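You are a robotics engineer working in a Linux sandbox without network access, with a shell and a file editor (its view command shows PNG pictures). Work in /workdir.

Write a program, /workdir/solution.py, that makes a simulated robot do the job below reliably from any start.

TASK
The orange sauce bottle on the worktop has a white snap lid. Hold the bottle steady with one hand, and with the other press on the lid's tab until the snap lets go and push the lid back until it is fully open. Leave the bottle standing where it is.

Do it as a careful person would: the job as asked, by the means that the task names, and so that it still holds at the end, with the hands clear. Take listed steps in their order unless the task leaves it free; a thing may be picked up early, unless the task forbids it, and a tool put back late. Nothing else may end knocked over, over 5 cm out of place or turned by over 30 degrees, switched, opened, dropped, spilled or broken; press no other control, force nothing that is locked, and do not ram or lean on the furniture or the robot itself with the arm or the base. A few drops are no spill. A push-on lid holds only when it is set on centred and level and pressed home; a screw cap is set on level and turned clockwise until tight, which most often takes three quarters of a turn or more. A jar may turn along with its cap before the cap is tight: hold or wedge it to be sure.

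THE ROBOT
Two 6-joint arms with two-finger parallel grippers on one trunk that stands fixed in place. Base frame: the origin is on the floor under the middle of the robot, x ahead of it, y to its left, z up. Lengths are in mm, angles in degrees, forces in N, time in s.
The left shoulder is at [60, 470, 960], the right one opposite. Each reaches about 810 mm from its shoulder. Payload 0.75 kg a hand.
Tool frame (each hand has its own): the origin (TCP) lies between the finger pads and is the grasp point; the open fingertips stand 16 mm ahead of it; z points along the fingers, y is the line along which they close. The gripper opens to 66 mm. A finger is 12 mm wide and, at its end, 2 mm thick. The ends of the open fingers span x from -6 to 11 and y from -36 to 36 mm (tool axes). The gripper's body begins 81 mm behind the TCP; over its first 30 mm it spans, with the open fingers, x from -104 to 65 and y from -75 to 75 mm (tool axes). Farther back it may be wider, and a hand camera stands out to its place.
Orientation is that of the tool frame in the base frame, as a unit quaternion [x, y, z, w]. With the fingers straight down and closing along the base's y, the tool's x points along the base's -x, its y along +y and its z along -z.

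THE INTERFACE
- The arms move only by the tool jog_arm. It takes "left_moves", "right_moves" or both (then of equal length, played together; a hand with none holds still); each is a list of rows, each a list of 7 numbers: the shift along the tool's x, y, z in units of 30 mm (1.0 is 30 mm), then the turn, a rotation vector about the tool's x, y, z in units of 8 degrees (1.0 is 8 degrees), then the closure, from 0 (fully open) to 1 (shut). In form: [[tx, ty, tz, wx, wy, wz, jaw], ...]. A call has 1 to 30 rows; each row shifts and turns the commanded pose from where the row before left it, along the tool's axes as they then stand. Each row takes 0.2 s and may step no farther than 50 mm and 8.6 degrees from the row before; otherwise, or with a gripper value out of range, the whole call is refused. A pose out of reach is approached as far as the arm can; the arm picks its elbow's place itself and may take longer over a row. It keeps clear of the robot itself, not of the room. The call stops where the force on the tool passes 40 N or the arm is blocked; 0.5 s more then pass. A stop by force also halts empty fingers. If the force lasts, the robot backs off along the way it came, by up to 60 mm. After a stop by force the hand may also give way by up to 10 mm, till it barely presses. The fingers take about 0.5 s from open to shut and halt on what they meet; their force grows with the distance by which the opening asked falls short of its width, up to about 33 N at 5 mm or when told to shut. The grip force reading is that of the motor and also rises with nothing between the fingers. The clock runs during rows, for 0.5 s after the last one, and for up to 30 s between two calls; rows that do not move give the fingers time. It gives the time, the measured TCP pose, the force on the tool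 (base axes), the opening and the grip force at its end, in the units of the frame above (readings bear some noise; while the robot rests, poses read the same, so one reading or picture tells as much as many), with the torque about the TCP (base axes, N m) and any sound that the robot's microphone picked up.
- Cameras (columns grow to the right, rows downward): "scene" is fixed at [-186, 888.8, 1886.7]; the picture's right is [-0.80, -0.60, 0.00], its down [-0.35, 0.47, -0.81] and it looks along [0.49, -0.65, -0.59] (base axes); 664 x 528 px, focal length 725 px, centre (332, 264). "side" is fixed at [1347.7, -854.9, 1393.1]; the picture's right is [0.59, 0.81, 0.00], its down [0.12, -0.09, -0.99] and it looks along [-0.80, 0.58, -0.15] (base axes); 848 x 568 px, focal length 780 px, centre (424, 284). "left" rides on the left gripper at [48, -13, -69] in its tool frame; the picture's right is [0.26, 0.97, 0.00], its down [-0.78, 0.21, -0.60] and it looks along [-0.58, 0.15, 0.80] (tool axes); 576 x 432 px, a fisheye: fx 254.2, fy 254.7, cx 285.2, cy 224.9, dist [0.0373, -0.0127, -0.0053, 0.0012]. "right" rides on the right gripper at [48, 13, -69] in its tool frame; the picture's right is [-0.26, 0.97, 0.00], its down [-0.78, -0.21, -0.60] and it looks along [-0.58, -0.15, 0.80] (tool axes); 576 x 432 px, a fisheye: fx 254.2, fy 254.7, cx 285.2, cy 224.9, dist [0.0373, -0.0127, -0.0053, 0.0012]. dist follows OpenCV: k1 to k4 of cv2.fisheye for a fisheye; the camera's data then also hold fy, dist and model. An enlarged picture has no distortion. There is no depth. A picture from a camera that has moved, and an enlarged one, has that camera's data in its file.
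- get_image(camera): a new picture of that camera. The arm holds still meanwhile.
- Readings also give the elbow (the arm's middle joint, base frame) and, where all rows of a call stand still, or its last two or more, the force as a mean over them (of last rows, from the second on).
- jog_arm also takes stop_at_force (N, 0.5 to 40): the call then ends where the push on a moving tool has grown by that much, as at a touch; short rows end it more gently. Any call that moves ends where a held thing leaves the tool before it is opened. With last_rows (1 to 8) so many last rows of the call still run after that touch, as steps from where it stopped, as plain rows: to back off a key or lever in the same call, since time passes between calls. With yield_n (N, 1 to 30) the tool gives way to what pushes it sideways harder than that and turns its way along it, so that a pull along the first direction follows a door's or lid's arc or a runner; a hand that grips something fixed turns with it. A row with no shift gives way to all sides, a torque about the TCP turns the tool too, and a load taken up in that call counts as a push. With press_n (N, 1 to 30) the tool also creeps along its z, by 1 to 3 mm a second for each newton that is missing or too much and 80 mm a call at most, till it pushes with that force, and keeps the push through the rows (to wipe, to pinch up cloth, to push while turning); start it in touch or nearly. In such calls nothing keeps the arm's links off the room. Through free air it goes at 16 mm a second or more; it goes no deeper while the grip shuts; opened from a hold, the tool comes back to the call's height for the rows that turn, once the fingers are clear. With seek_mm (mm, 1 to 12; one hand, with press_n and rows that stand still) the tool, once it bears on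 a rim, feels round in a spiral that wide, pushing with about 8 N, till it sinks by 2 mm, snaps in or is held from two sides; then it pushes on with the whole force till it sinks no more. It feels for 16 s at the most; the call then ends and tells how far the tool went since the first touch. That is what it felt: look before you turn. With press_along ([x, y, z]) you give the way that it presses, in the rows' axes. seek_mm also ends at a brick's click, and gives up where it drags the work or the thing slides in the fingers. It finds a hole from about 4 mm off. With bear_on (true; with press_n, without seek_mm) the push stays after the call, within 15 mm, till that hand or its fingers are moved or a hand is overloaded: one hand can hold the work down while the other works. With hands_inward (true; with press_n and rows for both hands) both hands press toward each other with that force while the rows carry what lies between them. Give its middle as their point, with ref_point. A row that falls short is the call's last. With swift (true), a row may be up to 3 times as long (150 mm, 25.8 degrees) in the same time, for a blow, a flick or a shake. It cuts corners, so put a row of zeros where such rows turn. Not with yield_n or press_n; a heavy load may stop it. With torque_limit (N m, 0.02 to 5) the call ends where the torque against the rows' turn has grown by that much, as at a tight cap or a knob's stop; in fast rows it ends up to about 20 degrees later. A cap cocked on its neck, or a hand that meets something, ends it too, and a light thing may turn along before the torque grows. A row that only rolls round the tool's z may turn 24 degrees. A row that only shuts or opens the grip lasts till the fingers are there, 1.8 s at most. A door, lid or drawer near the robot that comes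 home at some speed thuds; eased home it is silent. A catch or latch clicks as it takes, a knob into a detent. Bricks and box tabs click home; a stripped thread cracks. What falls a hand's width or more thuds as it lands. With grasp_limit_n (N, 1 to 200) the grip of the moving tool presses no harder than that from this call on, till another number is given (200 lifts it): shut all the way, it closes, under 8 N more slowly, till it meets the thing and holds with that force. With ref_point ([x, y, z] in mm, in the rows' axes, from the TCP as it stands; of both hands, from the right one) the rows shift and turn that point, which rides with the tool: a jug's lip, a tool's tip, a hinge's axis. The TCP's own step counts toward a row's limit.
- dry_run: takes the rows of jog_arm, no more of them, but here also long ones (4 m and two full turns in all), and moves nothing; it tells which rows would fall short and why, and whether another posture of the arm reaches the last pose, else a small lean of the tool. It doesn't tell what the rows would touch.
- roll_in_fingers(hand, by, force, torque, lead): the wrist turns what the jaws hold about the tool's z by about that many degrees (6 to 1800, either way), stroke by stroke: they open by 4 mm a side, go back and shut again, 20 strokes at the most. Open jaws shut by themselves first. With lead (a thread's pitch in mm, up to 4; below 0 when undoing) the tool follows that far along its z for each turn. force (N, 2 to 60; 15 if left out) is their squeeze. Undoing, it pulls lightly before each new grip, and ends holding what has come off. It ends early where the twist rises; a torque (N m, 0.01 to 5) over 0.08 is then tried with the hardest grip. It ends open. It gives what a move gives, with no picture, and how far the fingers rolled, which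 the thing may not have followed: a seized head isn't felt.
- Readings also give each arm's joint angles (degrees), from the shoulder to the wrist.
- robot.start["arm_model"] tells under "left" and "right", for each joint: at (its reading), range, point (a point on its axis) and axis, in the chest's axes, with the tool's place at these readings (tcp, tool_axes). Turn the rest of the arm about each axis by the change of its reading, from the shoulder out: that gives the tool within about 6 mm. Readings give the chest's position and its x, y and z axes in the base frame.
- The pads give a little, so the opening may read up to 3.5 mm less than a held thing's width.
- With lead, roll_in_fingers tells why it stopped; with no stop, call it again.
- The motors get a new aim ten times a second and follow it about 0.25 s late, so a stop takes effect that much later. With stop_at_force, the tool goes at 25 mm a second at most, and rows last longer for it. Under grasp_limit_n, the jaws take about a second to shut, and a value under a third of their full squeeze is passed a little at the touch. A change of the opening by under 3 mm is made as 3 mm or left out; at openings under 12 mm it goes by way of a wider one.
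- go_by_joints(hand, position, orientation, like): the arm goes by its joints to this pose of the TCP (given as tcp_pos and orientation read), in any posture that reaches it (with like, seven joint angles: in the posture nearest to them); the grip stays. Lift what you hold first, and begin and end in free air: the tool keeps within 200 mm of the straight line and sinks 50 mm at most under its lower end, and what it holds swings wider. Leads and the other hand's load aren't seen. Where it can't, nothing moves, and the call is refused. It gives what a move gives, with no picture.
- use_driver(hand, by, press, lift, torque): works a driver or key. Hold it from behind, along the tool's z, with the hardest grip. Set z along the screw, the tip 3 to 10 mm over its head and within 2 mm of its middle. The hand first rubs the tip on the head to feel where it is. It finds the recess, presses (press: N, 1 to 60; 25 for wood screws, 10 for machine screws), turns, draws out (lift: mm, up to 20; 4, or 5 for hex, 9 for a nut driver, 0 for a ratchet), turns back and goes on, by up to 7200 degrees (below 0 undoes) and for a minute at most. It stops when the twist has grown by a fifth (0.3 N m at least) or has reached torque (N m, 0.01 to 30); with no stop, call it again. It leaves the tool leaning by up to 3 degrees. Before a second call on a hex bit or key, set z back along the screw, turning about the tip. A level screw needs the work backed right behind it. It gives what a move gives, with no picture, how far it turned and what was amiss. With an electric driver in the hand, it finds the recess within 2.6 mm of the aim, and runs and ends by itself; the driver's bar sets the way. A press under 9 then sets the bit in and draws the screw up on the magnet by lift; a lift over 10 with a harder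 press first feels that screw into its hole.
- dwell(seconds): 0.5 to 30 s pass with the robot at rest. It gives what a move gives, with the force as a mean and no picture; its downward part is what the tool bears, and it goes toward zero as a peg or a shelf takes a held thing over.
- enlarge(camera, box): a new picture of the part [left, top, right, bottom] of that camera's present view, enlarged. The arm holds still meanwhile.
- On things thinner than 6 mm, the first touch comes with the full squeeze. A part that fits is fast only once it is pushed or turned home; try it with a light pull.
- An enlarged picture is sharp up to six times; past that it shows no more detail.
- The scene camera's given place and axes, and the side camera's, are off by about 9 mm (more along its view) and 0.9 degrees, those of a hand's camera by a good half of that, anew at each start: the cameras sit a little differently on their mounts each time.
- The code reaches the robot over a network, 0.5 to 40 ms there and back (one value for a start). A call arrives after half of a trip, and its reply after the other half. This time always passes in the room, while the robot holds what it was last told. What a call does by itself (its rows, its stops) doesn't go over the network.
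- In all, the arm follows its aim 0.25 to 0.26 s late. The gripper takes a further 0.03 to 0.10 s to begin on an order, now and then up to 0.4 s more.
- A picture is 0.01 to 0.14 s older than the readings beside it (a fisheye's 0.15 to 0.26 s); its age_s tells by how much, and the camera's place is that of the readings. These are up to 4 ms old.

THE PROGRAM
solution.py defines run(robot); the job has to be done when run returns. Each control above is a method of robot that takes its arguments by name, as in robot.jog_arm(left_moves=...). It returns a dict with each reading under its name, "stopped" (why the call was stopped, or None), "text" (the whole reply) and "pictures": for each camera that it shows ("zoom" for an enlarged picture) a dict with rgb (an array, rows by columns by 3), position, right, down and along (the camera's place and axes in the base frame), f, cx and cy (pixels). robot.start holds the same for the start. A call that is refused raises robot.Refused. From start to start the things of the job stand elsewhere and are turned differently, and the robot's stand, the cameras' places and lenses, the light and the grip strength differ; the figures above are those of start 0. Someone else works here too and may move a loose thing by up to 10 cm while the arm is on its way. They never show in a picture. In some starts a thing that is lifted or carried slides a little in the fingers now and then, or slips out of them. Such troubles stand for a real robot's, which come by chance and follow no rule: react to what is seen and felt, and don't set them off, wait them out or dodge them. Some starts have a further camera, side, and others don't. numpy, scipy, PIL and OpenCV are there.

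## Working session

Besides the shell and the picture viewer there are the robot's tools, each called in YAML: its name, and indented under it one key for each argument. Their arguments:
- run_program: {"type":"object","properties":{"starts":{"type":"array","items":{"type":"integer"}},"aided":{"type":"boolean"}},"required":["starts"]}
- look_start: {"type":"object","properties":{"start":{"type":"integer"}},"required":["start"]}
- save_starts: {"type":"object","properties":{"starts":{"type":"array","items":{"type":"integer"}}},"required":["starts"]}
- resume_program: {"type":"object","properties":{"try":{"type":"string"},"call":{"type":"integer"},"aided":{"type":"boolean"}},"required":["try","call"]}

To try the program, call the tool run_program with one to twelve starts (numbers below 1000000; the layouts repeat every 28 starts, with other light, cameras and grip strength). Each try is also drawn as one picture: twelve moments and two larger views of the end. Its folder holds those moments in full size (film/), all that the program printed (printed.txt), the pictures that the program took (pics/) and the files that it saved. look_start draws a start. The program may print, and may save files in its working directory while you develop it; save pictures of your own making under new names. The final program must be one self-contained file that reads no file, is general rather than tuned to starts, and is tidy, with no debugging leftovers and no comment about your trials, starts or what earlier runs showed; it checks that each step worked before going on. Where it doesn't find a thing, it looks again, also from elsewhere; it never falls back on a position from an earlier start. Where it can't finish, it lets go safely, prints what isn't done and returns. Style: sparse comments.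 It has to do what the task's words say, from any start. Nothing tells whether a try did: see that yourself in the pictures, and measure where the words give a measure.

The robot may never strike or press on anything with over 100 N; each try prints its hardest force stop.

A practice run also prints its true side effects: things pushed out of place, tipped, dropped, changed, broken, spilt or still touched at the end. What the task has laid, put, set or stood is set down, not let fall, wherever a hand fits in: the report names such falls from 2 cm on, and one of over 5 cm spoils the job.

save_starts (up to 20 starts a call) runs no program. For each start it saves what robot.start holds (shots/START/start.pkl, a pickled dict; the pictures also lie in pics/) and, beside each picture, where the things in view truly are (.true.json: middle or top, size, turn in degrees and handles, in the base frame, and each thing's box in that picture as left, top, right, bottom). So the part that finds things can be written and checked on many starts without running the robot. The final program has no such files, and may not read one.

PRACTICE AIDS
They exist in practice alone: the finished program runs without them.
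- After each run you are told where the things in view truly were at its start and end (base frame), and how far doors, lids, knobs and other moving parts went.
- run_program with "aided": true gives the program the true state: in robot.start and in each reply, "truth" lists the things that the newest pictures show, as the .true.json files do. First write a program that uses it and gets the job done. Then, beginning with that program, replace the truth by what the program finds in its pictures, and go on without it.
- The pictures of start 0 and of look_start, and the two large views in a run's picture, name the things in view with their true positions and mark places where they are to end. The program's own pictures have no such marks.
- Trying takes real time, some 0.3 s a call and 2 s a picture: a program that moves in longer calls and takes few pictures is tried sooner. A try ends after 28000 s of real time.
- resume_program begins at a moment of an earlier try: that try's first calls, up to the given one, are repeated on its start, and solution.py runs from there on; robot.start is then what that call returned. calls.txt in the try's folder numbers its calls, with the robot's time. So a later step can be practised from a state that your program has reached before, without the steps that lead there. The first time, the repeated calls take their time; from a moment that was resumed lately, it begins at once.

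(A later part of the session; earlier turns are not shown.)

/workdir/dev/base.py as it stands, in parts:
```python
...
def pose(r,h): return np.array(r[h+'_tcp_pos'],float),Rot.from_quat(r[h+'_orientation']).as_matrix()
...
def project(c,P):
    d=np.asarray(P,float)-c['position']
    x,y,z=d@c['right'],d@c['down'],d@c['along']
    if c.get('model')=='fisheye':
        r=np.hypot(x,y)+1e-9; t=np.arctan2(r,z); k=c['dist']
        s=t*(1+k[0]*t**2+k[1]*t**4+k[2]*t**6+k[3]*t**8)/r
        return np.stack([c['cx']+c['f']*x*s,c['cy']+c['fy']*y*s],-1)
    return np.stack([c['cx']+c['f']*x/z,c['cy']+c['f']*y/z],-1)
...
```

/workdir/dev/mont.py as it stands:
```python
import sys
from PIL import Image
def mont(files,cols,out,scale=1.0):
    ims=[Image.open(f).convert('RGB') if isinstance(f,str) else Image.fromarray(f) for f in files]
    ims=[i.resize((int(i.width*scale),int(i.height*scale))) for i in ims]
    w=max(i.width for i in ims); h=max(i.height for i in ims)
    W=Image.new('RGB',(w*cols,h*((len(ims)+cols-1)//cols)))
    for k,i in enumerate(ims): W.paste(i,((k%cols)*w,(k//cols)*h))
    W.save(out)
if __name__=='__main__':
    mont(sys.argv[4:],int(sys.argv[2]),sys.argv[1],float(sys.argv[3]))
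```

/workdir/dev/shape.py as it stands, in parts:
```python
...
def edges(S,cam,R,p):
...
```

View /workdir/dev/a.png

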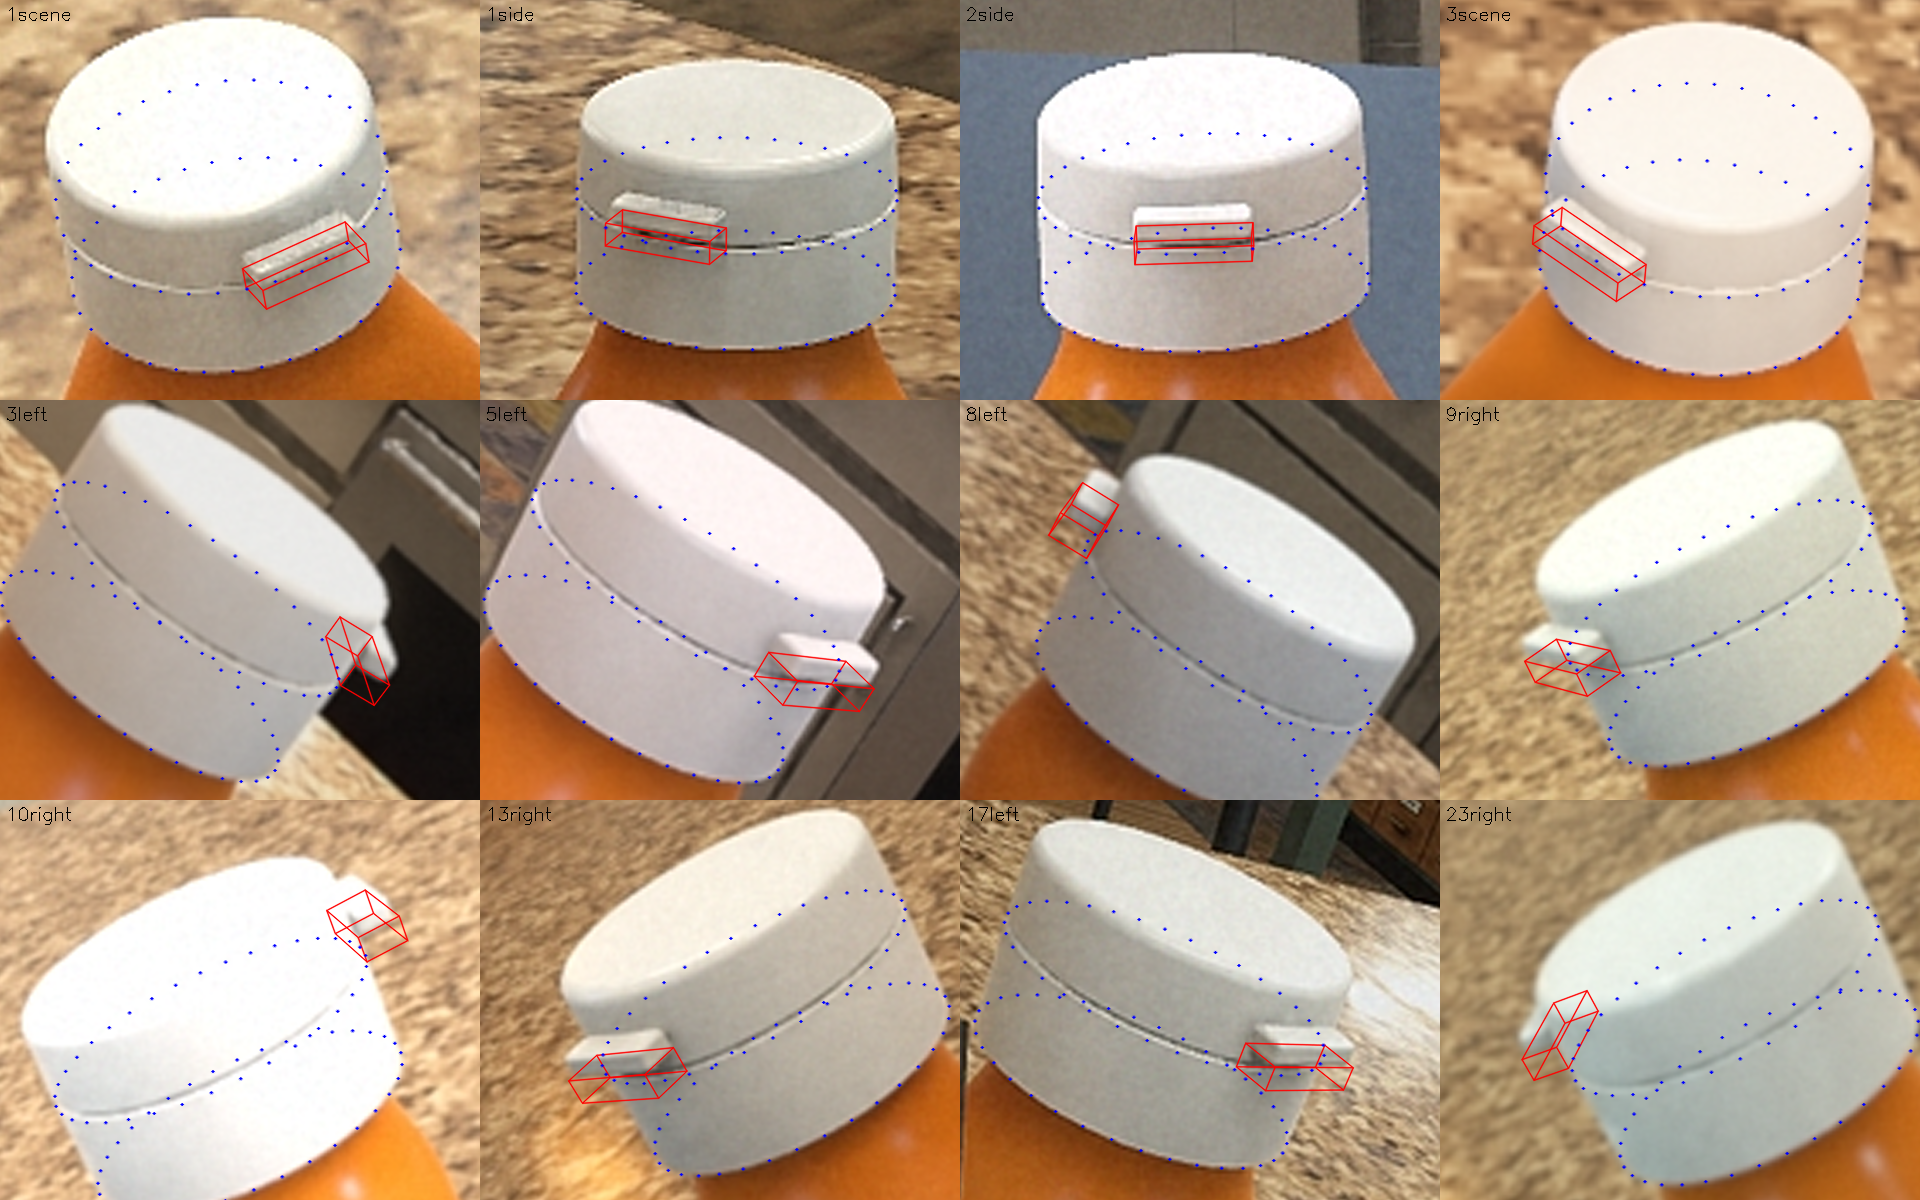

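```bash
cd /workdir && cat > dev/finger.py <<'EOF'
import sys; sys.path.insert(0,'dev')
from base import *
from scipy.optimize import least_squares
from scipy.ndimage import map_coordinates
from mont import mont
def search(F,u,d,L,w):
    s=np.arange(-L-w,L+w+.01,.5); tg=d[:,::-1]*[1,-1]; pr=0
    for k in (-1.5,0,1.5):
        q=u[:,None]+d[:,None]*s[None,:,None]+k*tg[:,None]
        pr=pr+map_coordinates(F,[q[...,1]-.5,q[...,0]-.5],order=1,mode='nearest')/3
    m=int(2*w); ker=np.r_[np.linspace(.3,1,m),0,-np.linspace(1,.3,m)]; ker/=ker[:m].sum()
    resp=np.lib.stride_tricks.sliding_window_view(pr,2*m+1,axis=1)@ker
    k=np.clip(resp.argmax(1),1,resp.shape[1]-2); i=np.arange(len(u))
    a,b,c=resp[i,k-1],resp[i,k],resp[i,k+1]
    return -L+.5*(k+np.clip(.5*(a-c)/np.minimum(a-2*b+c,-1e-6),-1,1)),b
def local(pic,r,h):
    p,R=pose(r,h); c=dict(pic); c['position']=(pic['position']-p)@R
    for k in ('right','down','along'): c[k]=pic[k]@R
    return c
F0=np.array([8,-2,16,1.5,.15,.4,.2,0.])
def fpts(S,gap):
    xu,xl,zt,t,su,so,sl,g0=S; g=gap/2+g0; P=[];T=[];I=[]
    for s in (1,-1):
        m=np.array([1,s,1])
        for D in np.arange(1.5,24,1.5):
            P.append(m*[xu+su*D,g+t+so*D,zt-D]); T.append(m*[su,so,-1]); I.append(m*[0,-1,-1])
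            if gap>40 or D<0: P.append(m*[xl-sl*D,g,zt-D]); T.append(m*[-sl,0,-1]); I.append(m*[0,1,0])
        if gap>40:
            for f in np.linspace(.15,.85,8): P.append(m*[xl+f*(xu-xl),g,zt]); T.append(m*[1,0,0]); I.append(m*[0,0,-1])
    return np.array(P),np.array(T),np.array(I)
def pr(c,x,P):
    R=Rot.from_rotvec(np.radians(x[3:6])).as_matrix()
    return project(c,(P-c['position']-x[:3])@R+c['position'])
def geom(S,v,x):
    P,T,I=fpts(S,v['gap']); u=pr(v['c'],x,P); t=pr(v['c'],x,P+.1*T)-u; d=t[:,::-1]*[1,-1]; d/=np.linalg.norm(d,axis=1,keepdims=True)
    d*=-np.sign(((pr(v['c'],x,P+.1*I)-u)*d).sum(1))[:,None]
    return u,d
def feat(rgb):
    f=rgb.astype(np.float32); return -np.clip((2*f[...,0]-f[...,2])/np.percentile(f[...,0],80),0,1)
def meas(S,v,x,L,w):
    u,d=geom(S,v,x); o,r=search(v['F'],u,d,L,w); v['m']=(u+d*o[:,None],d,(r>.2)*1.)
def res(S,v,x):
    q,d,w=v['m']; return ((pr(v['c'],x,fpts(S,v['gap'])[0])-q)*d).sum(1)*w*100/v['c']['f']/.2
SIG=np.array([3,3,3,.3,.3,.3])
groups=[]
def add(lst,h):
    vs=[dict(c=local(p,r,h),gap=r[h+'_finger_gap'],F=feat(p['rgb'])) for r,p in lst]
    groups.append(dict(v=vs,x=np.zeros(6),h=h))
for s in (1,2,3,5,8,9,10,13,17,23):
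    L=pickle.load(open(f'runs/005_start{s}/log.pkl','rb'))
    for h in ('left','right'): add([(L[h]['r'],L[h]['raw'])]+L[h]['f'],h)
for s in range(24,40):
    r=pickle.load(open(f'shots/{s}/start.pkl','rb'))
    for h in ('left','right'): add([(r,r['pictures'][h])],h)
S=F0.copy()
for g in groups:
    v=g['v'][0]; P=fpts(S,66)[0]; u,d=geom(S,v,g['x']); G=np.stack(np.meshgrid(*[np.arange(-10,10.1,1.25)]*3),-1).reshape(-1,3)
    U=project(v['c'],P[None]-G[:,None]); Fb=cv2.GaussianBlur(v['F'],(0,0),1.5)
    sm=lambda q:map_coordinates(Fb,[q[...,1],q[...,0]],order=1,mode='nearest')
    g['x'][:3]=G[(sm(U-3*d)-sm(U+3*d)).sum(1).argmax()]
for it in range(8):
    for g in groups:
        for v in g['v']: meas(S,v,g['x'],(8 if it<3 else 3)*v['c']['f']/254//1,2)
    for gn in range(3):
        nS=len(S); H=np.zeros((nS+6*len(groups),)*2); Gd=np.zeros(len(H))
        for i,g in enumerate(groups):
            X=np.r_[S,g['x']]; f=lambda X:np.concatenate([res(X[:nS],v,X[nS:]) for v in g['v']]+[X[nS:]/SIG]); r=f(X)
            J=np.stack([(f(X+1e-3*e)-r)/1e-3 for e in np.eye(len(X))],1); w=.3/(1+(r/(5 if it<3 else 1.2))**2); w[-6:]=1
            ix=np.r_[np.arange(nS),nS+6*i+np.arange(6)]; H[np.ix_(ix,ix)]+=J.T@(J*w[:,None]); Gd[ix]+=J.T@(w*r)
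        W=np.array([.1,.1,.1,1,10,10,10,1]); H[:nS,:nS]+=np.diag(W); Gd[:nS]+=W*(S-F0)
        dX=-np.linalg.solve(H,Gd); S=S+dX[:nS]
        for i,g in enumerate(groups): g['x']=g['x']+dX[nS+6*i:nS+6*i+6]
print(S.round(3), np.sqrt(np.diag(np.linalg.inv(H)))[:nS].round(2))
X=np.array([g['x'] for g in groups]); print(X.mean(0).round(2),X.std(0).round(2),np.abs(X).max(0).round(1))
print([round(np.median(np.abs(res(S,g['v'][0],g['x'])))*.2,2) for g in groups])
print(groups[0]['v'][0]['c']['position'],groups[5]['v'][0]['c']['position'],groups[31]['v'][0]['c']['position'])
ims=[]
for g in groups[12:14]+groups[20:22]:
    for v in g['v']:
        im=v['c']['rgb'].copy()
        for q in geom(S,v,g['x'])[0]: cv2.circle(im,tuple(np.round((q-.5)*16).astype(int)),16,(0,255,0),-1,cv2.LINE_AA,4)
        ims.append(im)
mont(ims,4,'dev/a.png',.8)
EOF
python3 dev/finger.py
```

```text
[ 8.103 -1.983 16.701  0.363  0.22   0.391  0.18   0.814] [0.43 0.44 0.49 0.24 0.   0.01 0.   0.1 ]
[-0.   -0.55 -0.01  0.06 -0.   -0.11] [4.26 3.16 4.4  0.29 0.09 0.22] [ 9.7  7.6 11.   0.6  0.2  0.5]
[np.float64(0.06), np.float64(0.06), np.float64(0.05), np.float64(0.07), np.float64(0.12), np.float64(0.13), np.float64(0.06), np.float64(0.07), np.float64(0.09), np.float64(0.07), np.float64(0.06), np.float64(0.04), np.float64(0.13), np.float64(0.09), np.float64(0.05), np.float64(0.06), np.float64(0.1), np.float64(0.06), np.float64(0.16), np.float64(0.04), np.float64(0.07), np.float64(0.07), np.float64(0.05), np.float64(0.05), np.float64(0.06), np.float64(0.08), np.float64(0.06), np.float64(0.07), np.float64(0.1), np.float64(0.1), np.float64(0.09), np.float64(0.09), np.float64(0.07), np.float64(0.08), np.float64(0.11), np.float64(0.08), np.float64(0.05), np.float64(0.06), np.float64(0.08), np.float64(0.08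), np.float64(0.06), np.float64(0.08), np.float64(0.06), np.float64(0.06), np.float64(0.08), np.float64(0.08), np.float64(0.09), np.float64(0.06), np.float64(0.09), np.float64(0.06), np.float64(0.09), np.float64(0.04)]
[ 47.98212467 -11.6280461  -69.87126917] [ 47.70482259  12.97100508 -67.85317184] [ 49.00342493  12.84317779 -68.78464312]
```

View /workdir/dev/a.png

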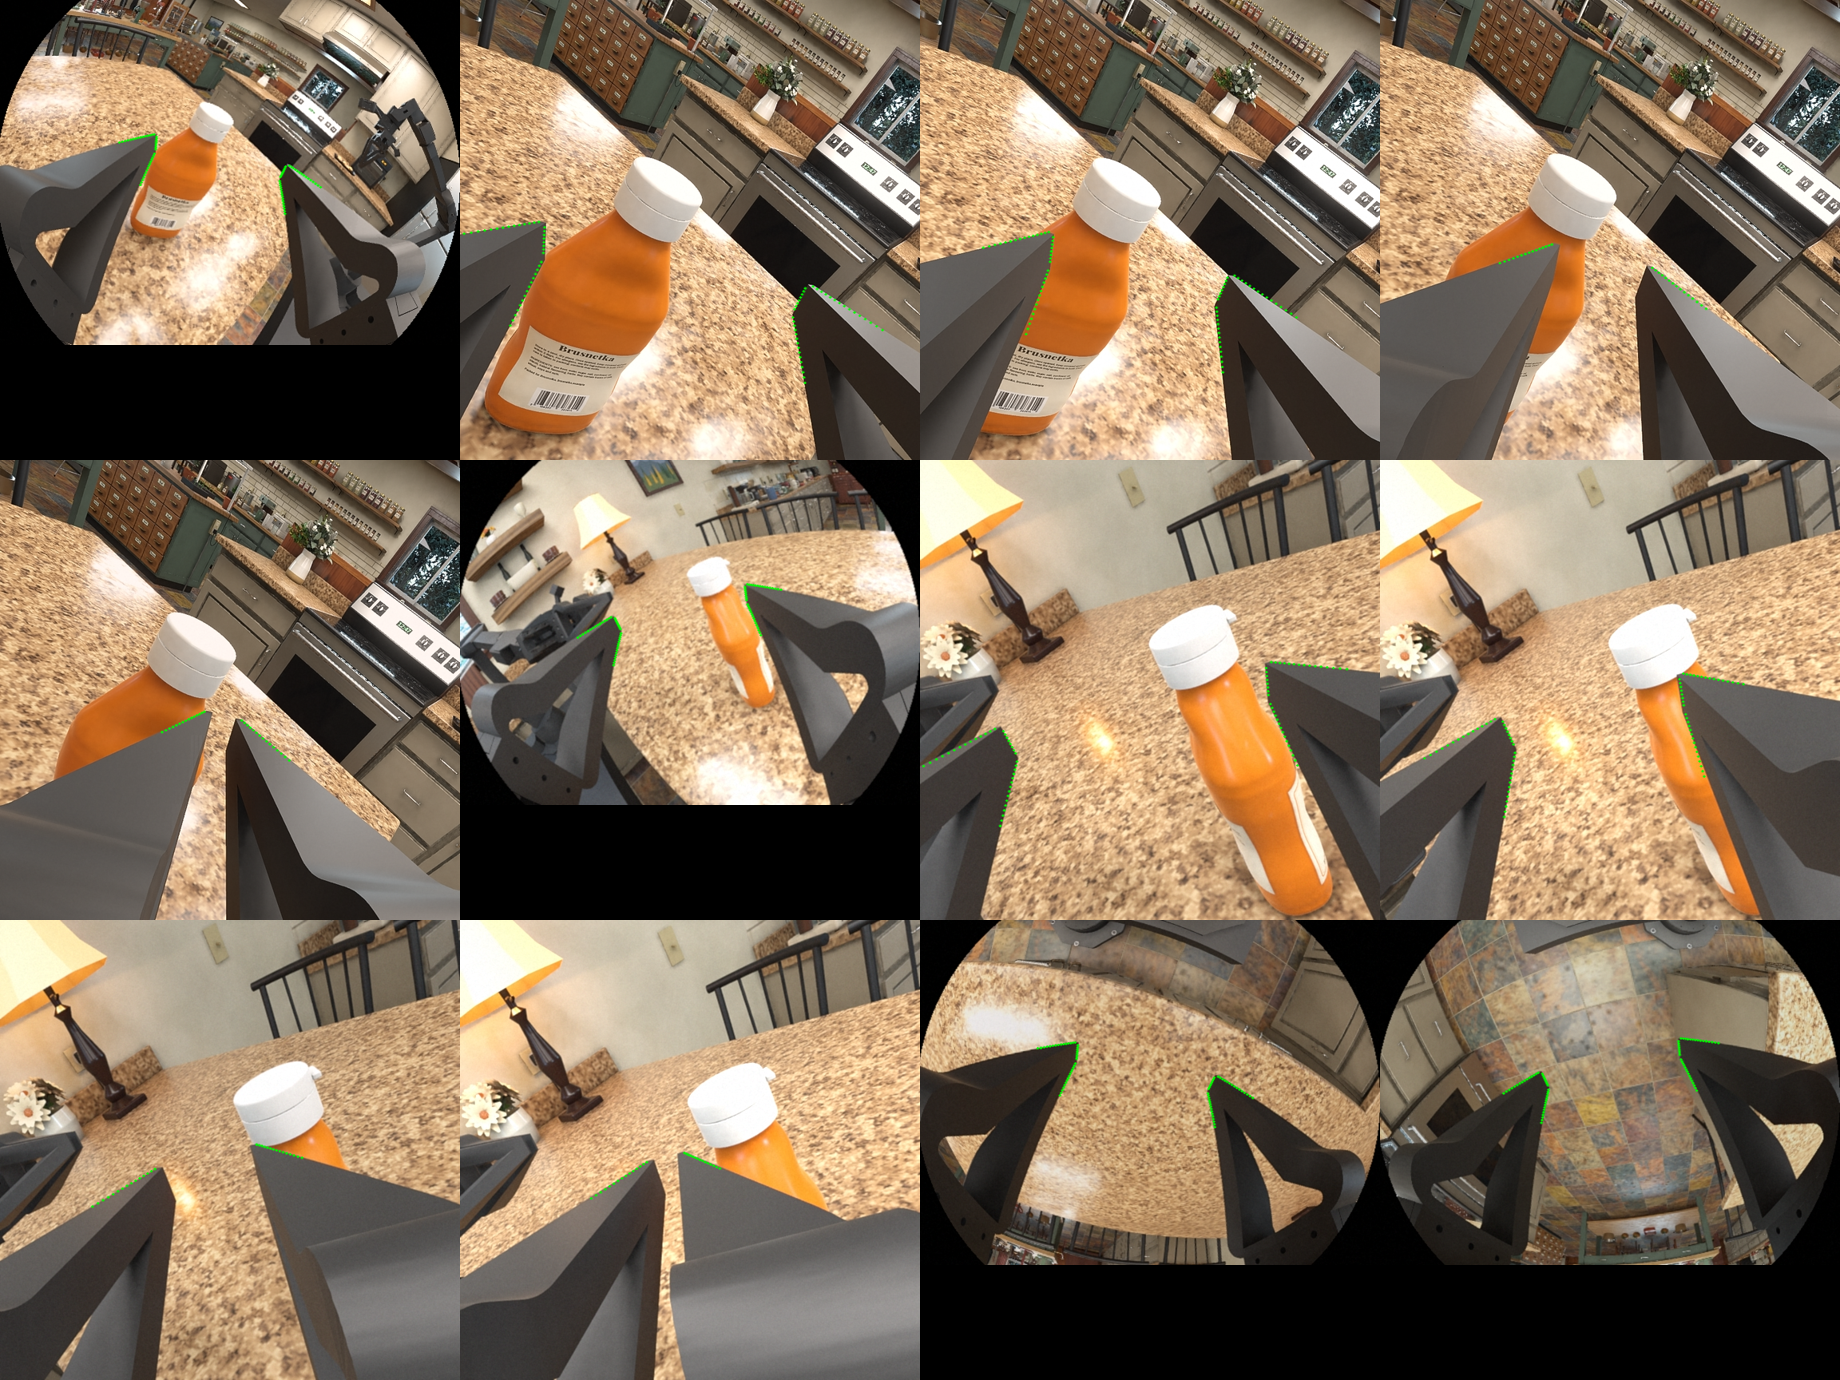

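```bash
cd /workdir && mkdir -p src && cat > src/a_vision.py <<'EOF'
"""Open the snap lid of the sauce bottle: one hand holds it, the other lifts the tab and folds the lid back."""
from collections import namedtuple

import cv2
import numpy as np
from scipy.ndimage import map_coordinates
from scipy.spatial.transform import Rotation

UP = np.array([0.0, 0.0, 1.0])

# Bottle frame (mm): origin under the middle of the foot, z up, x toward the tab.
BODY_Z = [0, 3, 8, 20, 35, 50, 65, 80, 95, 110, 122, 130, 138, 146, 155, 165, 173, 178, 183]
BODY_X = [17.7, 23.3, 25.8, 25.4, 25.4, 24.8, 23.6, 23.1, 24.6, 25.4, 25.7, 25.3, 23.5, 20.6, 19.6, 19.6, 18.2, 16.8, 16.8]
BODY_Y = [33.1, 38.0, 40.4, 40.4, 40.4, 40.2, 37.4, 37.1, 39.6, 40.5, 40.4, 39.8, 37.2, 32.5, 27.9, 22.6, 18.3, 16.8, 16.8]
BODY_POWER = ([0, 60, 125, 150, 183], [2.5, 2.7, 2.6, 2.65, 1.85])
LABELS = [(0.0, 65.7, 26.8, 113.0), (180.0, 56.0, 31.0, 100.0)]  # middle and half angle, bottom, top
CAP_RADIUS, CAP_BOTTOM, SEAM, CAP_TOP, CAP_BEVEL = 20.0, 182.3, 195.6, 206.7, 3.2
TAB_REACH, TAB_HALF_WIDTH, TAB_BOTTOM = 24.0, 7.0, 198.5
HINGE = np.array([-20.0, 0.0, 197.0])
FULLY_OPEN = 150.0
USUAL_WORKTOP_HEIGHT = 914.0  # only seeds the search in the pictures

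# Finger wedge in the tool frame: its end, and how it grows per mm behind the end.
TIP_Z, TIP_TOP, TIP_BOTTOM, TIP_INNER, TIP_OUTER = 16.7, 8.1, -2.0, 0.8, 1.2
TOP_SLOPE, BOTTOM_SLOPE, SIDE_SLOPE = 0.22, 0.18, 0.39


class Trouble(Exception):
    """A step did not work."""


def unit(v):
    return v / np.linalg.norm(v, axis=-1, keepdims=True)


def wrap(degrees):
    return (degrees + 180.0) % 360.0 - 180.0


def turn(rotation_vector):
    return Rotation.from_rotvec(rotation_vector, degrees=True).as_matrix()


def turn_between(a, b):
    return Rotation.from_matrix(b @ a.T).as_rotvec(degrees=True)


def heading(degrees):
    a = np.radians(degrees)
    return np.stack([np.cos(a), np.sin(a), np.zeros_like(a)], -1)


def azimuth(v):
    return np.degrees(np.arctan2(v[1], v[0]))


class Pose(namedtuple("Pose", "p R")):
    def __call__(self, points):
        return np.asarray(points, float) @ self.R.T + self.p

    def __matmul__(self, other):
        return Pose(self(other.p), self.R @ other.R)

    def inverse(self):
        return Pose(-self.p @ self.R, self.R.T)

    def shifted(self, by):
        return Pose(self.p + by, self.R)

    def backed(self, mm):
        return self.shifted(-mm * self.R[:, 2])


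# ---------------------------------------------------------------- pictures

class View:
    """A picture with its camera, and the colour measures that the fits use."""

    def __init__(self, picture, offset=0.0):
        self.data = picture
        self.position = np.asarray(picture["position"], float) + offset
        self.axes = np.column_stack([picture[k] for k in ("right", "down", "along")])
        self.rgb = picture["rgb"].astype(np.float32) + 4
        self.size = np.array(self.rgb.shape[1::-1])
        r, g, b = self.rgb.transpose(2, 0, 1)
        self.orange = np.clip((0.45 - b / r) / 0.27, 0, 1) * np.clip((r - 40) / 40, 0, 1)
        self.sauce = self.orange * np.clip((0.72 - g / r) / 0.1, 0, 1)
        self.bright = b / np.percentile(b, 99.5)
        self.white = np.clip((b / r - 0.6) / 0.15, 0, 1) * np.clip((self.bright - 0.3) / 0.15, 0, 1)
        self.dark = 1 - np.clip((2 * r - b) / np.percentile(r, 80), 0, 1)

    def project(self, points):
        c = self.data
        x, y, z = np.moveaxis((points - self.position) @ self.axes, -1, 0)
        if c.get("model") == "fisheye":
            radius = np.hypot(x, y) + 1e-9
            angle = np.arctan2(radius, z)
            scale = angle * np.polyval([*c["dist"][::-1], 1.0], angle ** 2) / radius
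        else:
            scale = 1 / np.maximum(z, 1.0)
        return np.stack([c["cx"] + c["f"] * x * scale, c["cy"] + c.get("fy", c["f"]) * y * scale], -1)

    def pixels_per_mm(self, point):
        return self.data["f"] / np.linalg.norm(point - self.position)

    def shows(self, pixels):
        return ((pixels > 3) & (pixels < self.size - 3)).all(-1)

    def outward(self, points, normals):
        pixels = self.project(points)
        return pixels, unit(self.project(points + 0.1 * normals) - pixels)

    def box_round(self, points, margin):
        pixels = self.project(points)
        middle = (pixels.min(0) + pixels.max(0)) / 2
        half = np.ptp(pixels, axis=0).max() / 2 + margin * self.pixels_per_mm(points.mean(0))
        half = min(half, self.size.min() / 2 - 1)
        middle = np.clip(middle, half, self.size - half)
        return [int(v) for v in (*(middle - half), *(middle + half))]


def sample(layer, pixels):
    return map_coordinates(layer, [pixels[..., 1] - 0.5, pixels[..., 0] - 0.5], order=1, mode="nearest")


def find_steps(layer, pixels, normals, reach):
    """Offset and height of the strongest drop of the layer along each normal."""
    width = int(np.clip(reach / 2, 4, 12))
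    count = int(2 * reach)
    offsets = 0.5 * np.arange(-count - width, count + width + 1)
    line = pixels[:, None] + normals[:, None] * offsets[:, None]
    beside = 1.5 * (normals[:, ::-1] * [1, -1])[:, None]
    profile = sum(sample(layer, line + k * beside) for k in (-1, 0, 1)) / 3
    ramp = np.linspace(0.3, 1, width)
    drop = np.lib.stride_tricks.sliding_window_view(profile, 2 * width + 1, axis=1) @ np.r_[ramp, 0, -ramp[::-1]]
    drop /= ramp.sum()
    best = np.clip((drop * (1 - 0.3 * np.linspace(-1, 1, drop.shape[1]) ** 2)).argmax(1), 1, drop.shape[1] - 2)
    a, b, c = (drop[np.arange(len(drop)), best + k] for k in (-1, 0, 1))
    return 0.5 * (best - count + np.clip(0.5 * (a - c) / np.minimum(a - 2 * b + c, -1e-6), -1, 1)), b


def robust_solve(residuals, start, spread, scale):
    """Gauss-Newton with Cauchy weights and a prior of the given spread round zero."""
    x = np.array(start, float)
    for _ in range(4):
        r = residuals(x)
        jacobian = np.stack([(residuals(x + 1e-3 * e) - r) / 1e-3 for e in np.eye(len(x))], 1)
        weight = 0.3 / (scale ** 2 + r ** 2)
        prior = 1 / np.square(spread)
        normal = jacobian.T @ (jacobian * weight[:, None]) + np.diag(prior)
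        x -= np.linalg.solve(normal, jacobian.T @ (weight * r) + prior * x)
    return x


# ---------------------------------------------------------------- the bottle's shape

def body_point(z, angle):
    c, s = np.cos(np.radians(angle)), np.sin(np.radians(angle))
    power = np.interp(z, *BODY_POWER)
    k = (np.abs(c) ** power + np.abs(s) ** power) ** (-1 / power)
    return np.stack([np.interp(z, BODY_Z, BODY_X) * k * c, np.interp(z, BODY_Z, BODY_Y) * k * s, z + 0 * c], -1)


def body_frame(z, angle):
    """Point, sideways tangent, upward tangent and normal of the body's surface."""
    sideways = unit(body_point(z, angle + 1) - body_point(z, angle - 1))
    upward = unit(body_point(z + 1.5, angle) - body_point(z - 1.5, angle))
    return body_point(z, angle), sideways, upward, unit(np.cross(sideways, upward))


def on_label(z, angle, grow=0.0):
    return np.any([(np.abs(wrap(angle - middle)) < half + 2 * grow) & (z > low - grow) & (z < high + grow)
                   for middle, half, low, high in LABELS], axis=0)


def label_borders():
    """Points on the labels' edges, with tangent, surface normal and the direction into the label."""
    parts = []
    for middle, half, low, high in LABELS:
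        across, upward = middle + np.linspace(-0.9, 0.9, 16) * half, np.linspace(low + 4, high - 4, 12)
        for z, sign in ((low, 1), (high, -1)):
            point, sideways, up, normal = body_frame(np.full(16, z), across)
            parts.append((point, sideways, normal, sign * up))
        for sign in (1, -1):
            point, sideways, up, normal = body_frame(upward, np.full(12, middle - sign * half))
            parts.append((point, up, normal, sign * sideways))
    return [np.concatenate(part) for part in zip(*parts)]


GRID_Z, GRID_ANGLE = np.meshgrid(np.arange(7.0, 181, 3.5), np.arange(0.0, 361, 6), indexing="ij")
GRID_POINT, _, _, GRID_NORMAL = body_frame(GRID_Z, GRID_ANGLE)
BORDERS = label_borders()
BOTTLE_BOX = np.array([[x, y, z] for x in (-25, 25) for y in (-35, 35) for z in (0, CAP_TOP)])


def edge_normals(points, tangents, toward, eye):
    normals = unit(np.cross(points - eye, tangents))
    return normals * np.sign((normals * toward).sum(-1, keepdims=True))


def body_edges(eye):
    """Edges with orange on their inner side as seen from eye (bottle frame): points and outward normals."""
    facing = ((eye - GRID_POINT) * GRID_NORMAL).sum(-1)
    i, j = np.nonzero(facing[:, :-1] * facing[:, 1:] < 0)
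    z, angle = GRID_Z[i, j], GRID_ANGLE[i, j] + 6 * facing[i, j] / (facing[i, j] - facing[i, j + 1])
    keep = ~on_label(z, angle, 4.0)
    outline, _, _, outline_normals = body_frame(z[keep], angle[keep])

    foot, sideways, _, normal = body_frame(np.full(36, 2.5), np.arange(0.0, 360, 10))
    keep = (unit(eye - foot) * unit(normal * [1, 1, 0])).sum(-1) > 0.2
    foot, foot_normals = foot[keep], edge_normals(foot[keep], sideways[keep], -UP, eye)

    border, tangent, normal, inward = BORDERS
    keep = (unit(eye - border) * normal).sum(-1) > 0.2
    border, border_normals = border[keep], edge_normals(border[keep], tangent[keep], inward[keep], eye)

    points = np.concatenate([outline, foot, border])
    normals = np.concatenate([outline_normals, foot_normals, border_normals])
    probe = (points + 0.8 * normals)[:, None] + unit(eye - points)[:, None] * np.arange(4.0, 100, 6)[:, None]
    x, y, z = np.moveaxis(probe, -1, 0)
    power = np.interp(z, *BODY_POWER)
    inside = np.abs(x / np.interp(z, BODY_Z, BODY_X)) ** power + np.abs(y / np.interp(z, BODY_Z, BODY_Y)) ** power < 0.97
    hidden = np.where(z < CAP_BOTTOM, inside, (np.hypot(x, y) < CAP_RADIUS + 1) & (z < CAP_TOP)).any(1)
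    return points[~hidden], normals[~hidden]


def cap_edges(eye, lid_shut):
    """The white cap's outline as seen from eye: points and outward normals."""
    radial = heading(np.arange(0.0, 360, 6))
    tangent = np.cross(UP, radial)
    near = radial @ eye > CAP_RADIUS
    points = [CAP_RADIUS * radial[near] + CAP_BOTTOM * UP]
    normals = [edge_normals(points[0], tangent[near], -UP, eye)]
    flank = np.degrees(np.arccos(min(CAP_RADIUS / np.hypot(*eye[:2]), 1.0)))
    heights = np.arange(CAP_BOTTOM + 1.5, CAP_TOP - CAP_BEVEL if lid_shut else SEAM - 1, 1.5)
    for side in heading(azimuth(eye) + np.array([-flank, flank])):
        points.append(CAP_RADIUS * side + heights[:, None] * UP)
        normals.append(np.tile(side, (len(heights), 1)))
    if lid_shut:
        far = ~near if eye[2] > CAP_TOP else near
        core = (CAP_RADIUS - CAP_BEVEL) * radial[far] + (CAP_TOP - CAP_BEVEL) * UP
        normals.append(edge_normals(core + CAP_BEVEL * UP, tangent[far], UP, eye))
        points.append(core + CAP_BEVEL * normals[-1])
    return np.concatenate(points), np.concatenate(normals)


# ---------------------------------------------------------------- finding the bottle

Fit = namedtuple("Fit", "pose body cap")  # with the shares of the body's and the cap's edges that were found


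def fit_bottle(view, guess, reaches, spread=(30.0, 4.0, 15.0), lid_shut=True, covered=None):
    """Fit the bottle's pose to the picture's edges. spread: how far place, lean and turn may be off."""
    pivot = 160 * UP

    def pose_of(x):
        return guess @ Pose(x[:3] + pivot - turn(x[3:]) @ pivot, turn(x[3:]))

    x = np.zeros(6)
    for reach in reaches:
        pose = pose_of(x)
        eye = pose.inverse()(view.position)
        body, cap = body_edges(eye), cap_edges(eye, lid_shut)
        points, normals = (np.concatenate(pair) for pair in zip(body, cap))
        is_cap = np.arange(len(points)) >= len(body[0])
        pixels, outward = view.outward(pose(points), normals @ pose.R.T)
        scale = view.pixels_per_mm(pose(pivot))
        offset, height = np.zeros((2, len(points)))
        for layer, part in ((view.orange, ~is_cap), (view.bright, is_cap)):
            offset[part], height[part] = find_steps(layer, pixels[part], outward[part], max(reach * scale, 2.0))
        found = pixels + offset[:, None] * outward
        in_sight = view.shows(pixels)
        if covered is not None:
            in_sight &= sample(covered, pixels) < 0.5
        good = in_sight & (height > np.where(is_cap, 0.12, 0.45))
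        good &= is_cap | (sample(view.dark, found + 4 * outward) < 0.4)

        def residuals(x):
            return ((view.project(pose_of(x)(points[good])) - found[good]) * outward[good]).sum(1) / scale

        x = robust_solve(residuals, x, np.repeat(spread, [3, 2, 1]), max(reach / 5, 0.3))
    close = np.zeros(len(points), bool)
    close[good] = np.abs(residuals(x)) < max(0.8, 1.0 / scale)
    return Fit(pose_of(x), *(close[part].sum() / max((in_sight & part).sum(), 20) for part in (~is_cap, is_cap)))


def likely_places(view, middle, span, lifts):
    """Places for the bottle's foot where the picture shows an orange column under a white top, best first."""
    steps = [np.arange(-s, s + 1, 7.0) for s in span]
    feet = middle + np.stack(np.meshgrid(*steps, lifts), -1).reshape(-1, 3)
    across = unit(np.cross(UP, feet - view.position))

    def mean(layer, spots):
        pixels = np.stack([view.project(feet + side * across + z * UP) for side, z in spots])
        return (sample(cv2.GaussianBlur(layer, (0, 0), 1.5), pixels) * view.shows(pixels)).mean(0)

    inner = [(0, 168), (-11, 160), (11, 160), (-17, 140), (0, 140), (17, 140), (0, 15)]
    outer = [(side * s, z) for side in (-1, 1) for s, z in ((0, 215), (30, 195), (34, 175), (52, 135), (52, 20))]
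    score = mean(view.sauce, inner) + 0.5 * mean(view.white, [(-10, 200), (0, 200), (10, 200)]) - mean(view.sauce, outer)
    places = []
    while len(places) < 2 and score.max() > 0.55:
        places.append(feet[score.argmax()])
        score[np.linalg.norm(feet - places[-1], axis=1) < 60] = 0
    return places


def search_bottle(view, foot, covered=None):
    """Try every turn of the bottle near foot. Gives the best fit and its lead over the one turned half round."""
    def quality(fit):
        return fit.body + 0.3 * fit.cap

    fits = [fit_bottle(view, Pose(foot, turn(yaw * UP)), (14, 9, 5), covered=covered) for yaw in range(0, 360, 30)]
    best = max(fits, key=quality).pose
    pair = [fit_bottle(view, best @ Pose(0 * UP, turn(yaw * UP)), (5, 3, 2, 1.5), covered=covered) for yaw in (0, 180)]
    pair.sort(key=quality, reverse=True)
    return pair[0], pair[0].body - pair[1].body


# ---------------------------------------------------------------- the fingers as their camera sees them

def finger_section(depth, gap):
    """Top, bottom, inner and outer face of the +y finger, depth mm behind its end."""
    return (TIP_TOP + TOP_SLOPE * depth, TIP_BOTTOM - BOTTOM_SLOPE * depth,
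            gap / 2 + TIP_INNER + 0 * depth, gap / 2 + TIP_OUTER + SIDE_SLOPE * depth)


def finger_outline(gap):
    """Points on the open fingers' outline, their tangents and directions away from the finger (tool frame)."""
    rows = []
    for mirror in (np.array([1, 1, 1]), np.array([1, -1, 1])):
        for depth in np.arange(1.5, 24, 1.5):
            top, bottom, inner, outer = finger_section(depth, gap)
            rows.append(mirror * np.array([[top, outer, TIP_Z - depth], [TOP_SLOPE, SIDE_SLOPE, -1], [0, 1, 1]]))
            rows.append(mirror * np.array([[bottom, inner, TIP_Z - depth], [BOTTOM_SLOPE, 0, 1], [0, -1, 0]]))
        for x in np.linspace(TIP_BOTTOM + 1.5, TIP_TOP - 1.5, 8):
            rows.append(mirror * np.array([[x, gap / 2 + TIP_INNER, TIP_Z], [1, 0, 0], [0, 0, 1]]))
    return np.array(rows).transpose(1, 0, 2)


def fit_mount(view, tool, gap):
    """How far the hand's camera sits from its given place (tool axes), and the share of finger edges found."""
    points, tangents, away = finger_outline(gap)
    normals = edge_normals(points, tangents, away, tool.inverse()(view.position)) @ tool.R.T
    outward = view.outward(tool(points), normals)[1]
    shifts = np.stack(np.meshgrid(*[np.arange(-16, 16.1, 1.6)] * 3), -1).reshape(-1, 3)
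    pixels = view.project(tool(points - shifts[:, None]))
    scale = view.pixels_per_mm(tool(TIP_Z * UP))
    blurred = cv2.GaussianBlur(view.dark, (0, 0), 0.7 * scale)
    x = shifts[(sample(blurred, pixels - 1.2 * scale * outward) - sample(blurred, pixels + 1.2 * scale * outward)).sum(1).argmax()]
    for reach in (3.0, 1.5, 1.0):
        pixels = view.project(tool(points - x))
        offset, height = find_steps(view.dark, pixels, outward, reach * scale)
        good = height > 0.15
        found = (pixels + offset[:, None] * outward)[good]

        def residuals(x):
            return ((view.project(tool(points[good] - x)) - found) * outward[good]).sum(1) / scale

        x = robust_solve(residuals, x, np.full(3, 5.0), reach / 5)
    return x, (np.abs(residuals(x)) < 0.4).sum() / len(points)


def finger_mask(view, tool, gap):
    """Where the hand's own fingers cover its picture."""
    mask = np.zeros(view.rgb.shape[:2], np.float32)
    depth = np.linspace(0, 50, 11)
    top, bottom, inner, outer = finger_section(depth, gap)
    for side in (1, -1):
        corners = np.concatenate([np.stack([x, side * y, TIP_Z - depth], 1) for x in (top, bottom) for y in (inner, outer)])
        cv2.fillConvexPoly(mask, cv2.convexHull(view.project(tool(corners)).astype(np.int32)), 1.0)
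    grow = 2 * int(1.5 * view.pixels_per_mm(tool(TIP_Z * UP))) + 1
    return cv2.dilate(mask, np.ones((grow, grow), np.uint8))
EOF
cat > dev/t1.py <<'EOF'
import sys,pickle,json,time; sys.path[:0]=['src','dev']
from a_vision import *
np.set_printoptions(precision=1,suppress=True,linewidth=200)
for s in range(40):
    r=pickle.load(open(f'shots/{s}/start.pkl','rb')); b=json.load(open(f'shots/{s}/pics/000_scene.true.json'))['things'][0]
    o=f'{s}'
    for k in ('scene','side'):
        t=time.time(); v=View(r['pictures'][k]); pl=likely_places(v,np.array([500,0,914.]),(400,550),[0])
        if not pl: o+=f' | {k} NONE'; continue
        fit,lead=search_bottle(v,pl[0])
        o+=f" | {k} {len(pl)} {(pl[0]-b['centre'])[:2].round(0)} {(fit.pose(98*UP)-b['centre']).round(0)} {wrap(azimuth(fit.pose.R[:,0])-b['yaw']+90):.0f} q {fit.body:.2f} {fit.cap:.2f} {lead:.2f}"
    for h in ('left','right'):
        tool=Pose(np.array(r[h+'_tcp_pos']),Rotation.from_quat(r[h+'_orientation']).as_matrix())
        o+=' %.2f'%fit_mount(View(r['pictures'][h]),tool,r[h+'_finger_gap'])[1]
    print(o,'%.1fs'%(time.time()-t))
EOF
python3 dev/t1.py
```

```text
0 | scene 2 [-11.  -8.] [ 10. -27.  -0.] -0 q 0.93 0.95 0.40 | side 2 [ 24. -22.] [ -9.   6. -12.] 1 q 0.69 1.00 0.36 0.95 0.95 0.7s
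1 | scene 2 [-2. 32.] [ 0.  8. -1.] -1 q 0.91 0.76 0.45 | side 2 [-16.  25.] [18. -8. -5.] 1 q 0.87 0.89 0.38 0.87 0.92 0.5s
2 | scene 2 [  5. -19.] [ 29. -17.  -3.] -2 q 0.54 1.00 0.09 | side 2 [ 33. -12.] [  9. -10.   2.] 2 q 0.27 1.00 0.14 0.99 1.00 0.5s
3 | scene 2 [-29. -39.] [-19. -12.  -4.] 2 q 0.87 0.99 0.35 | side 2 [27. 10.] [19. -1.  4.] -4 q 0.39 0.99 0.13 0.95 0.84 0.6s
4 | scene 2 [-11. -21.] [ -4.  10. -19.] 0 q 0.74 1.00 0.18 | side 2 [ 3. 28.] [-6. -0. -8.] -1 q 0.56 0.74 0.19 0.91 0.76 0.6s
5 | scene 2 [-38.  17.] [ -6. -24. -26.] -1 q 0.90 0.92 0.34 | side 2 [ 32. -11.] [-3. -9. -2.] 4 q 0.39 1.00 0.09 0.93 0.92 0.6s
6 | scene 1 [14. 26.] [-0. 18.  2.] 1 q 0.74 0.90 0.11 | side 2 [  7. -30.] [-0. -3. -6.] -0 q 0.59 1.00 0.17 0.88 0.89 0.5s
7 | scene 2 [ -6. -55.] [ -2. -33. -12.] -1 q 0.64 0.97 0.29 | side 2 [15. 36.] [ 5. -3. -2.] -2 q 0.65 1.00 0.06 0.97 0.96 0.5s
8 | scene 2 [-4.  2.] [23. 22. -9.] -10 q 0.52 1.00 0.06 | side 2 [-25. -33.] [-1. -3. -2.] 1 q 0.33 1.00 0.08 0.83 0.97 0.7s
9 | scene 2 [-43. -12.] [-12.   5. -12.] -1 q 0.89 0.92 0.34 | side 2 [48. -5.] [ 22. -10.   3.] 6 q 0.37 1.00 0.00 0.97 0.84 0.7s
10 | scene 2 [ -2. -32.] [-17. -11.  -6.] -1 q 0.82 0.95 0.31 | side 2 [12. -4.] [-6. -7. -1.] 2 q 0.64 1.00 0.35 1.00 0.92 0.7s
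11 | scene 2 [22. 32.] [ 3.  7. -3.] -0 q 0.86 1.00 0.36 | side 2 [  1. -45.] [ 4.  4. -7.] 3 q 0.73 0.99 0.10 0.86 0.84 0.5s
12 | scene 2 [ 17. -40.] [  6. -12. -24.] -2 q 0.73 0.85 0.08 | side 2 [45. 30.] [13. -1. -8.] 1 q 0.58 1.00 0.37 0.97 0.97 0.5s
13 | scene 2 [-13.  12.] [ 20.  21. -27.] 0 q 0.59 1.00 0.26 | side 2 [-27. -16.] [ 5. -3.  0.] 1 q 0.88 0.99 0.40 0.95 0.92 0.8s
14 | scene 2 [ 9. -8.] [-4. -2. -2.] -1 q 0.86 0.78 0.42 | side 2 [ 9. 20.] [-4. -6. -3.] -3 q 0.79 0.69 0.13 0.99 1.00 0.6s
15 | scene 2 [ 4. 11.] [ 27. -38. -40.] 3 q 0.59 0.30 0.24 | side 2 [ 25. -17.] [5. 4. 1.] 1 q 0.48 1.00 0.14 0.99 0.96 0.8s
16 | scene 2 [ 11. -16.] [ 5. -5. -4.] 0 q 0.73 0.93 0.25 | side 2 [-24.  33.] [ 3.  2. -2.] 2 q 0.85 0.90 0.12 0.95 0.95 0.8s
17 | scene 2 [-23. -17.] [-3.  8. -3.] -0 q 0.90 1.00 0.35 | side 2 [ 26. -10.] [13. -3. -4.] -0 q 0.50 1.00 0.06 0.84 1.00 0.8s
18 | scene 2 [ 2. 16.] [12. -2. -1.] -2 q 0.82 0.74 0.16 | side 2 [23. -5.] [ 5. -4. 11.] 0 q 0.57 1.00 0.33 0.91 1.00 0.7s
19 | scene 2 [-11. -46.] [  7. -23.  -3.] 0 q 0.61 0.99 0.31 | side 2 [ 3. 10.] [-4.  7. 13.] -3 q 0.64 1.00 0.14 0.80 0.89 0.5s
20 | scene 2 [ 15. -16.] [ 2. -8. -5.] 0 q 0.57 0.92 0.15 | side 2 [15. 26.] [-1. -3.  2.] -1 q 0.36 1.00 0.13 0.83 0.87 0.7s
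21 | scene 2 [-14.  -3.] [-10.   4.  12.] -1 q 0.53 1.00 0.24 | side 2 [-42. -45.] [  5.  18. -16.] -3 q 0.61 1.00 0.27 0.99 0.99 0.9s
22 | scene 2 [-24.  33.] [-5.  7. -7.] -1 q 0.80 0.81 0.09 | side 2 [-3. -9.] [ -8. -12.   8.] -0 q 0.95 0.92 0.32 0.92 0.80 0.9s
23 | scene 2 [-11.  31.] [-13. -12. -18.] -0 q 0.91 0.62 0.39 | side 2 [-11.  10.] [ 3. -1. 11.] 4 q 0.54 0.85 0.18 0.97 1.00 0.7s
24 | scene 2 [ 27. -39.] [  5. -15. -25.] 1 q 0.57 0.91 0.06 | side 2 [ 13. -39.] [  2. -10.   4.] -0 q 0.51 0.30 0.19 0.99 1.00 0.6s
25 | scene 2 [ 7. 26.] [  1. -20. -18.] -2 q 0.86 0.76 0.34 | side 2 [ 35. -37.] [10. -9. -3.] 3 q 0.65 1.00 0.09 0.72 0.92 0.6s
26 | scene 2 [-13.  26.] [  8.  -3. -10.] 1 q 0.74 0.72 0.08 | side 2 [36. 12.] [15.  9. -3.] -1 q 0.45 1.00 0.25 0.84 0.80 1.0s
27 | scene 2 [-6. 21.] [-11.   2.   1.] -1 q 0.95 0.92 0.41 | side 2 [  8. -28.] [-1. -2. -1.] 176 q 0.56 1.00 0.04 0.89 0.92 1.0s
28 | scene 2 [-11.   6.] [ 18. -21. -28.] 3 q 0.67 0.73 0.25 | side 2 [ 52. -36.] [  5. -11. -12.] -0 q 0.53 1.00 0.12 0.88 0.93 1.0s
29 | scene 2 [-9. 39.] [-26.  -0. -21.] 0 q 0.90 0.93 0.33 | side 2 [ 5. 60.] [ 5.  9. -6.] -1 q 0.78 1.00 0.35 0.87 0.97 1.0s
30 | scene 2 [26.  9.] [ 7. 14.  5.] 1 q 0.66 0.95 0.23 | side 2 [-2.  2.] [ 5. -1. -3.] -6 q 0.53 0.99 0.17 0.66 0.96 0.9s
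31 | scene 2 [  6. -25.] [ 34.   8. -14.] -13 q 0.41 1.00 0.09 | side 2 [-22. -32.] [ 2.  0. -2.] 0 q 0.46 1.00 0.19 0.88 0.97 0.7s
32 | scene 2 [10. -7.] [13. -4. 17.] 177 q 0.70 0.94 0.05 | side 2 [10. 21.] [-0.  3.  6.] 4 q 0.47 0.92 0.19 0.87 1.00 0.6s
33 | scene 2 [25. -4.] [ 23. -11.  22.] 2 q 0.57 0.52 0.05 | side 2 [-31. -18.] [-8. -2.  2.] -3 q 0.50 1.00 0.15 1.00 0.99 0.7s
34 | scene 2 [ 7. 19.] [ 2. -5. -2.] 1 q 0.93 0.86 0.26 | side 2 [  0. -30.] [-7. -7. -3.] 1 q 0.64 0.77 0.23 0.79 0.97 0.6s
35 | scene 2 [15. 15.] [13. 26.  2.] -1 q 0.55 0.70 0.23 | side 2 [15. 43.] [ 4.  3. -2.] 0 q 0.79 1.00 0.09 0.70 1.00 0.8s
36 | scene 2 [ 3. -5.] [ -5. -27.   2.] -1 q 0.91 0.65 0.40 | side 2 [-25.  -5.] [-1.  5. -4.] 175 q 0.58 1.00 0.01 0.89 0.99 0.8s
37 | scene 2 [ 6. 23.] [13. 23. 20.] 0 q 0.81 1.00 0.37 | side 2 [13.  9.] [-5. 10.  4.] -1 q 0.49 1.00 0.17 0.93 0.99 0.5s
38 | scene 2 [33. -4.] [17.  2. -4.] 1 q 0.88 0.86 0.35 | side 2 [ 12. -18.] [ 1. -0. -4.] 0 q 0.39 1.00 0.19 0.82 0.99 0.5s
39 | scene 2 [  1. -10.] [-1. -0.  8.] 177 q 0.63 0.95 0.11 | side 2 [15. 39.] [ 8.  1. -0.] 2 q 0.30 1.00 0.11 0.96 1.00 0.6s
```

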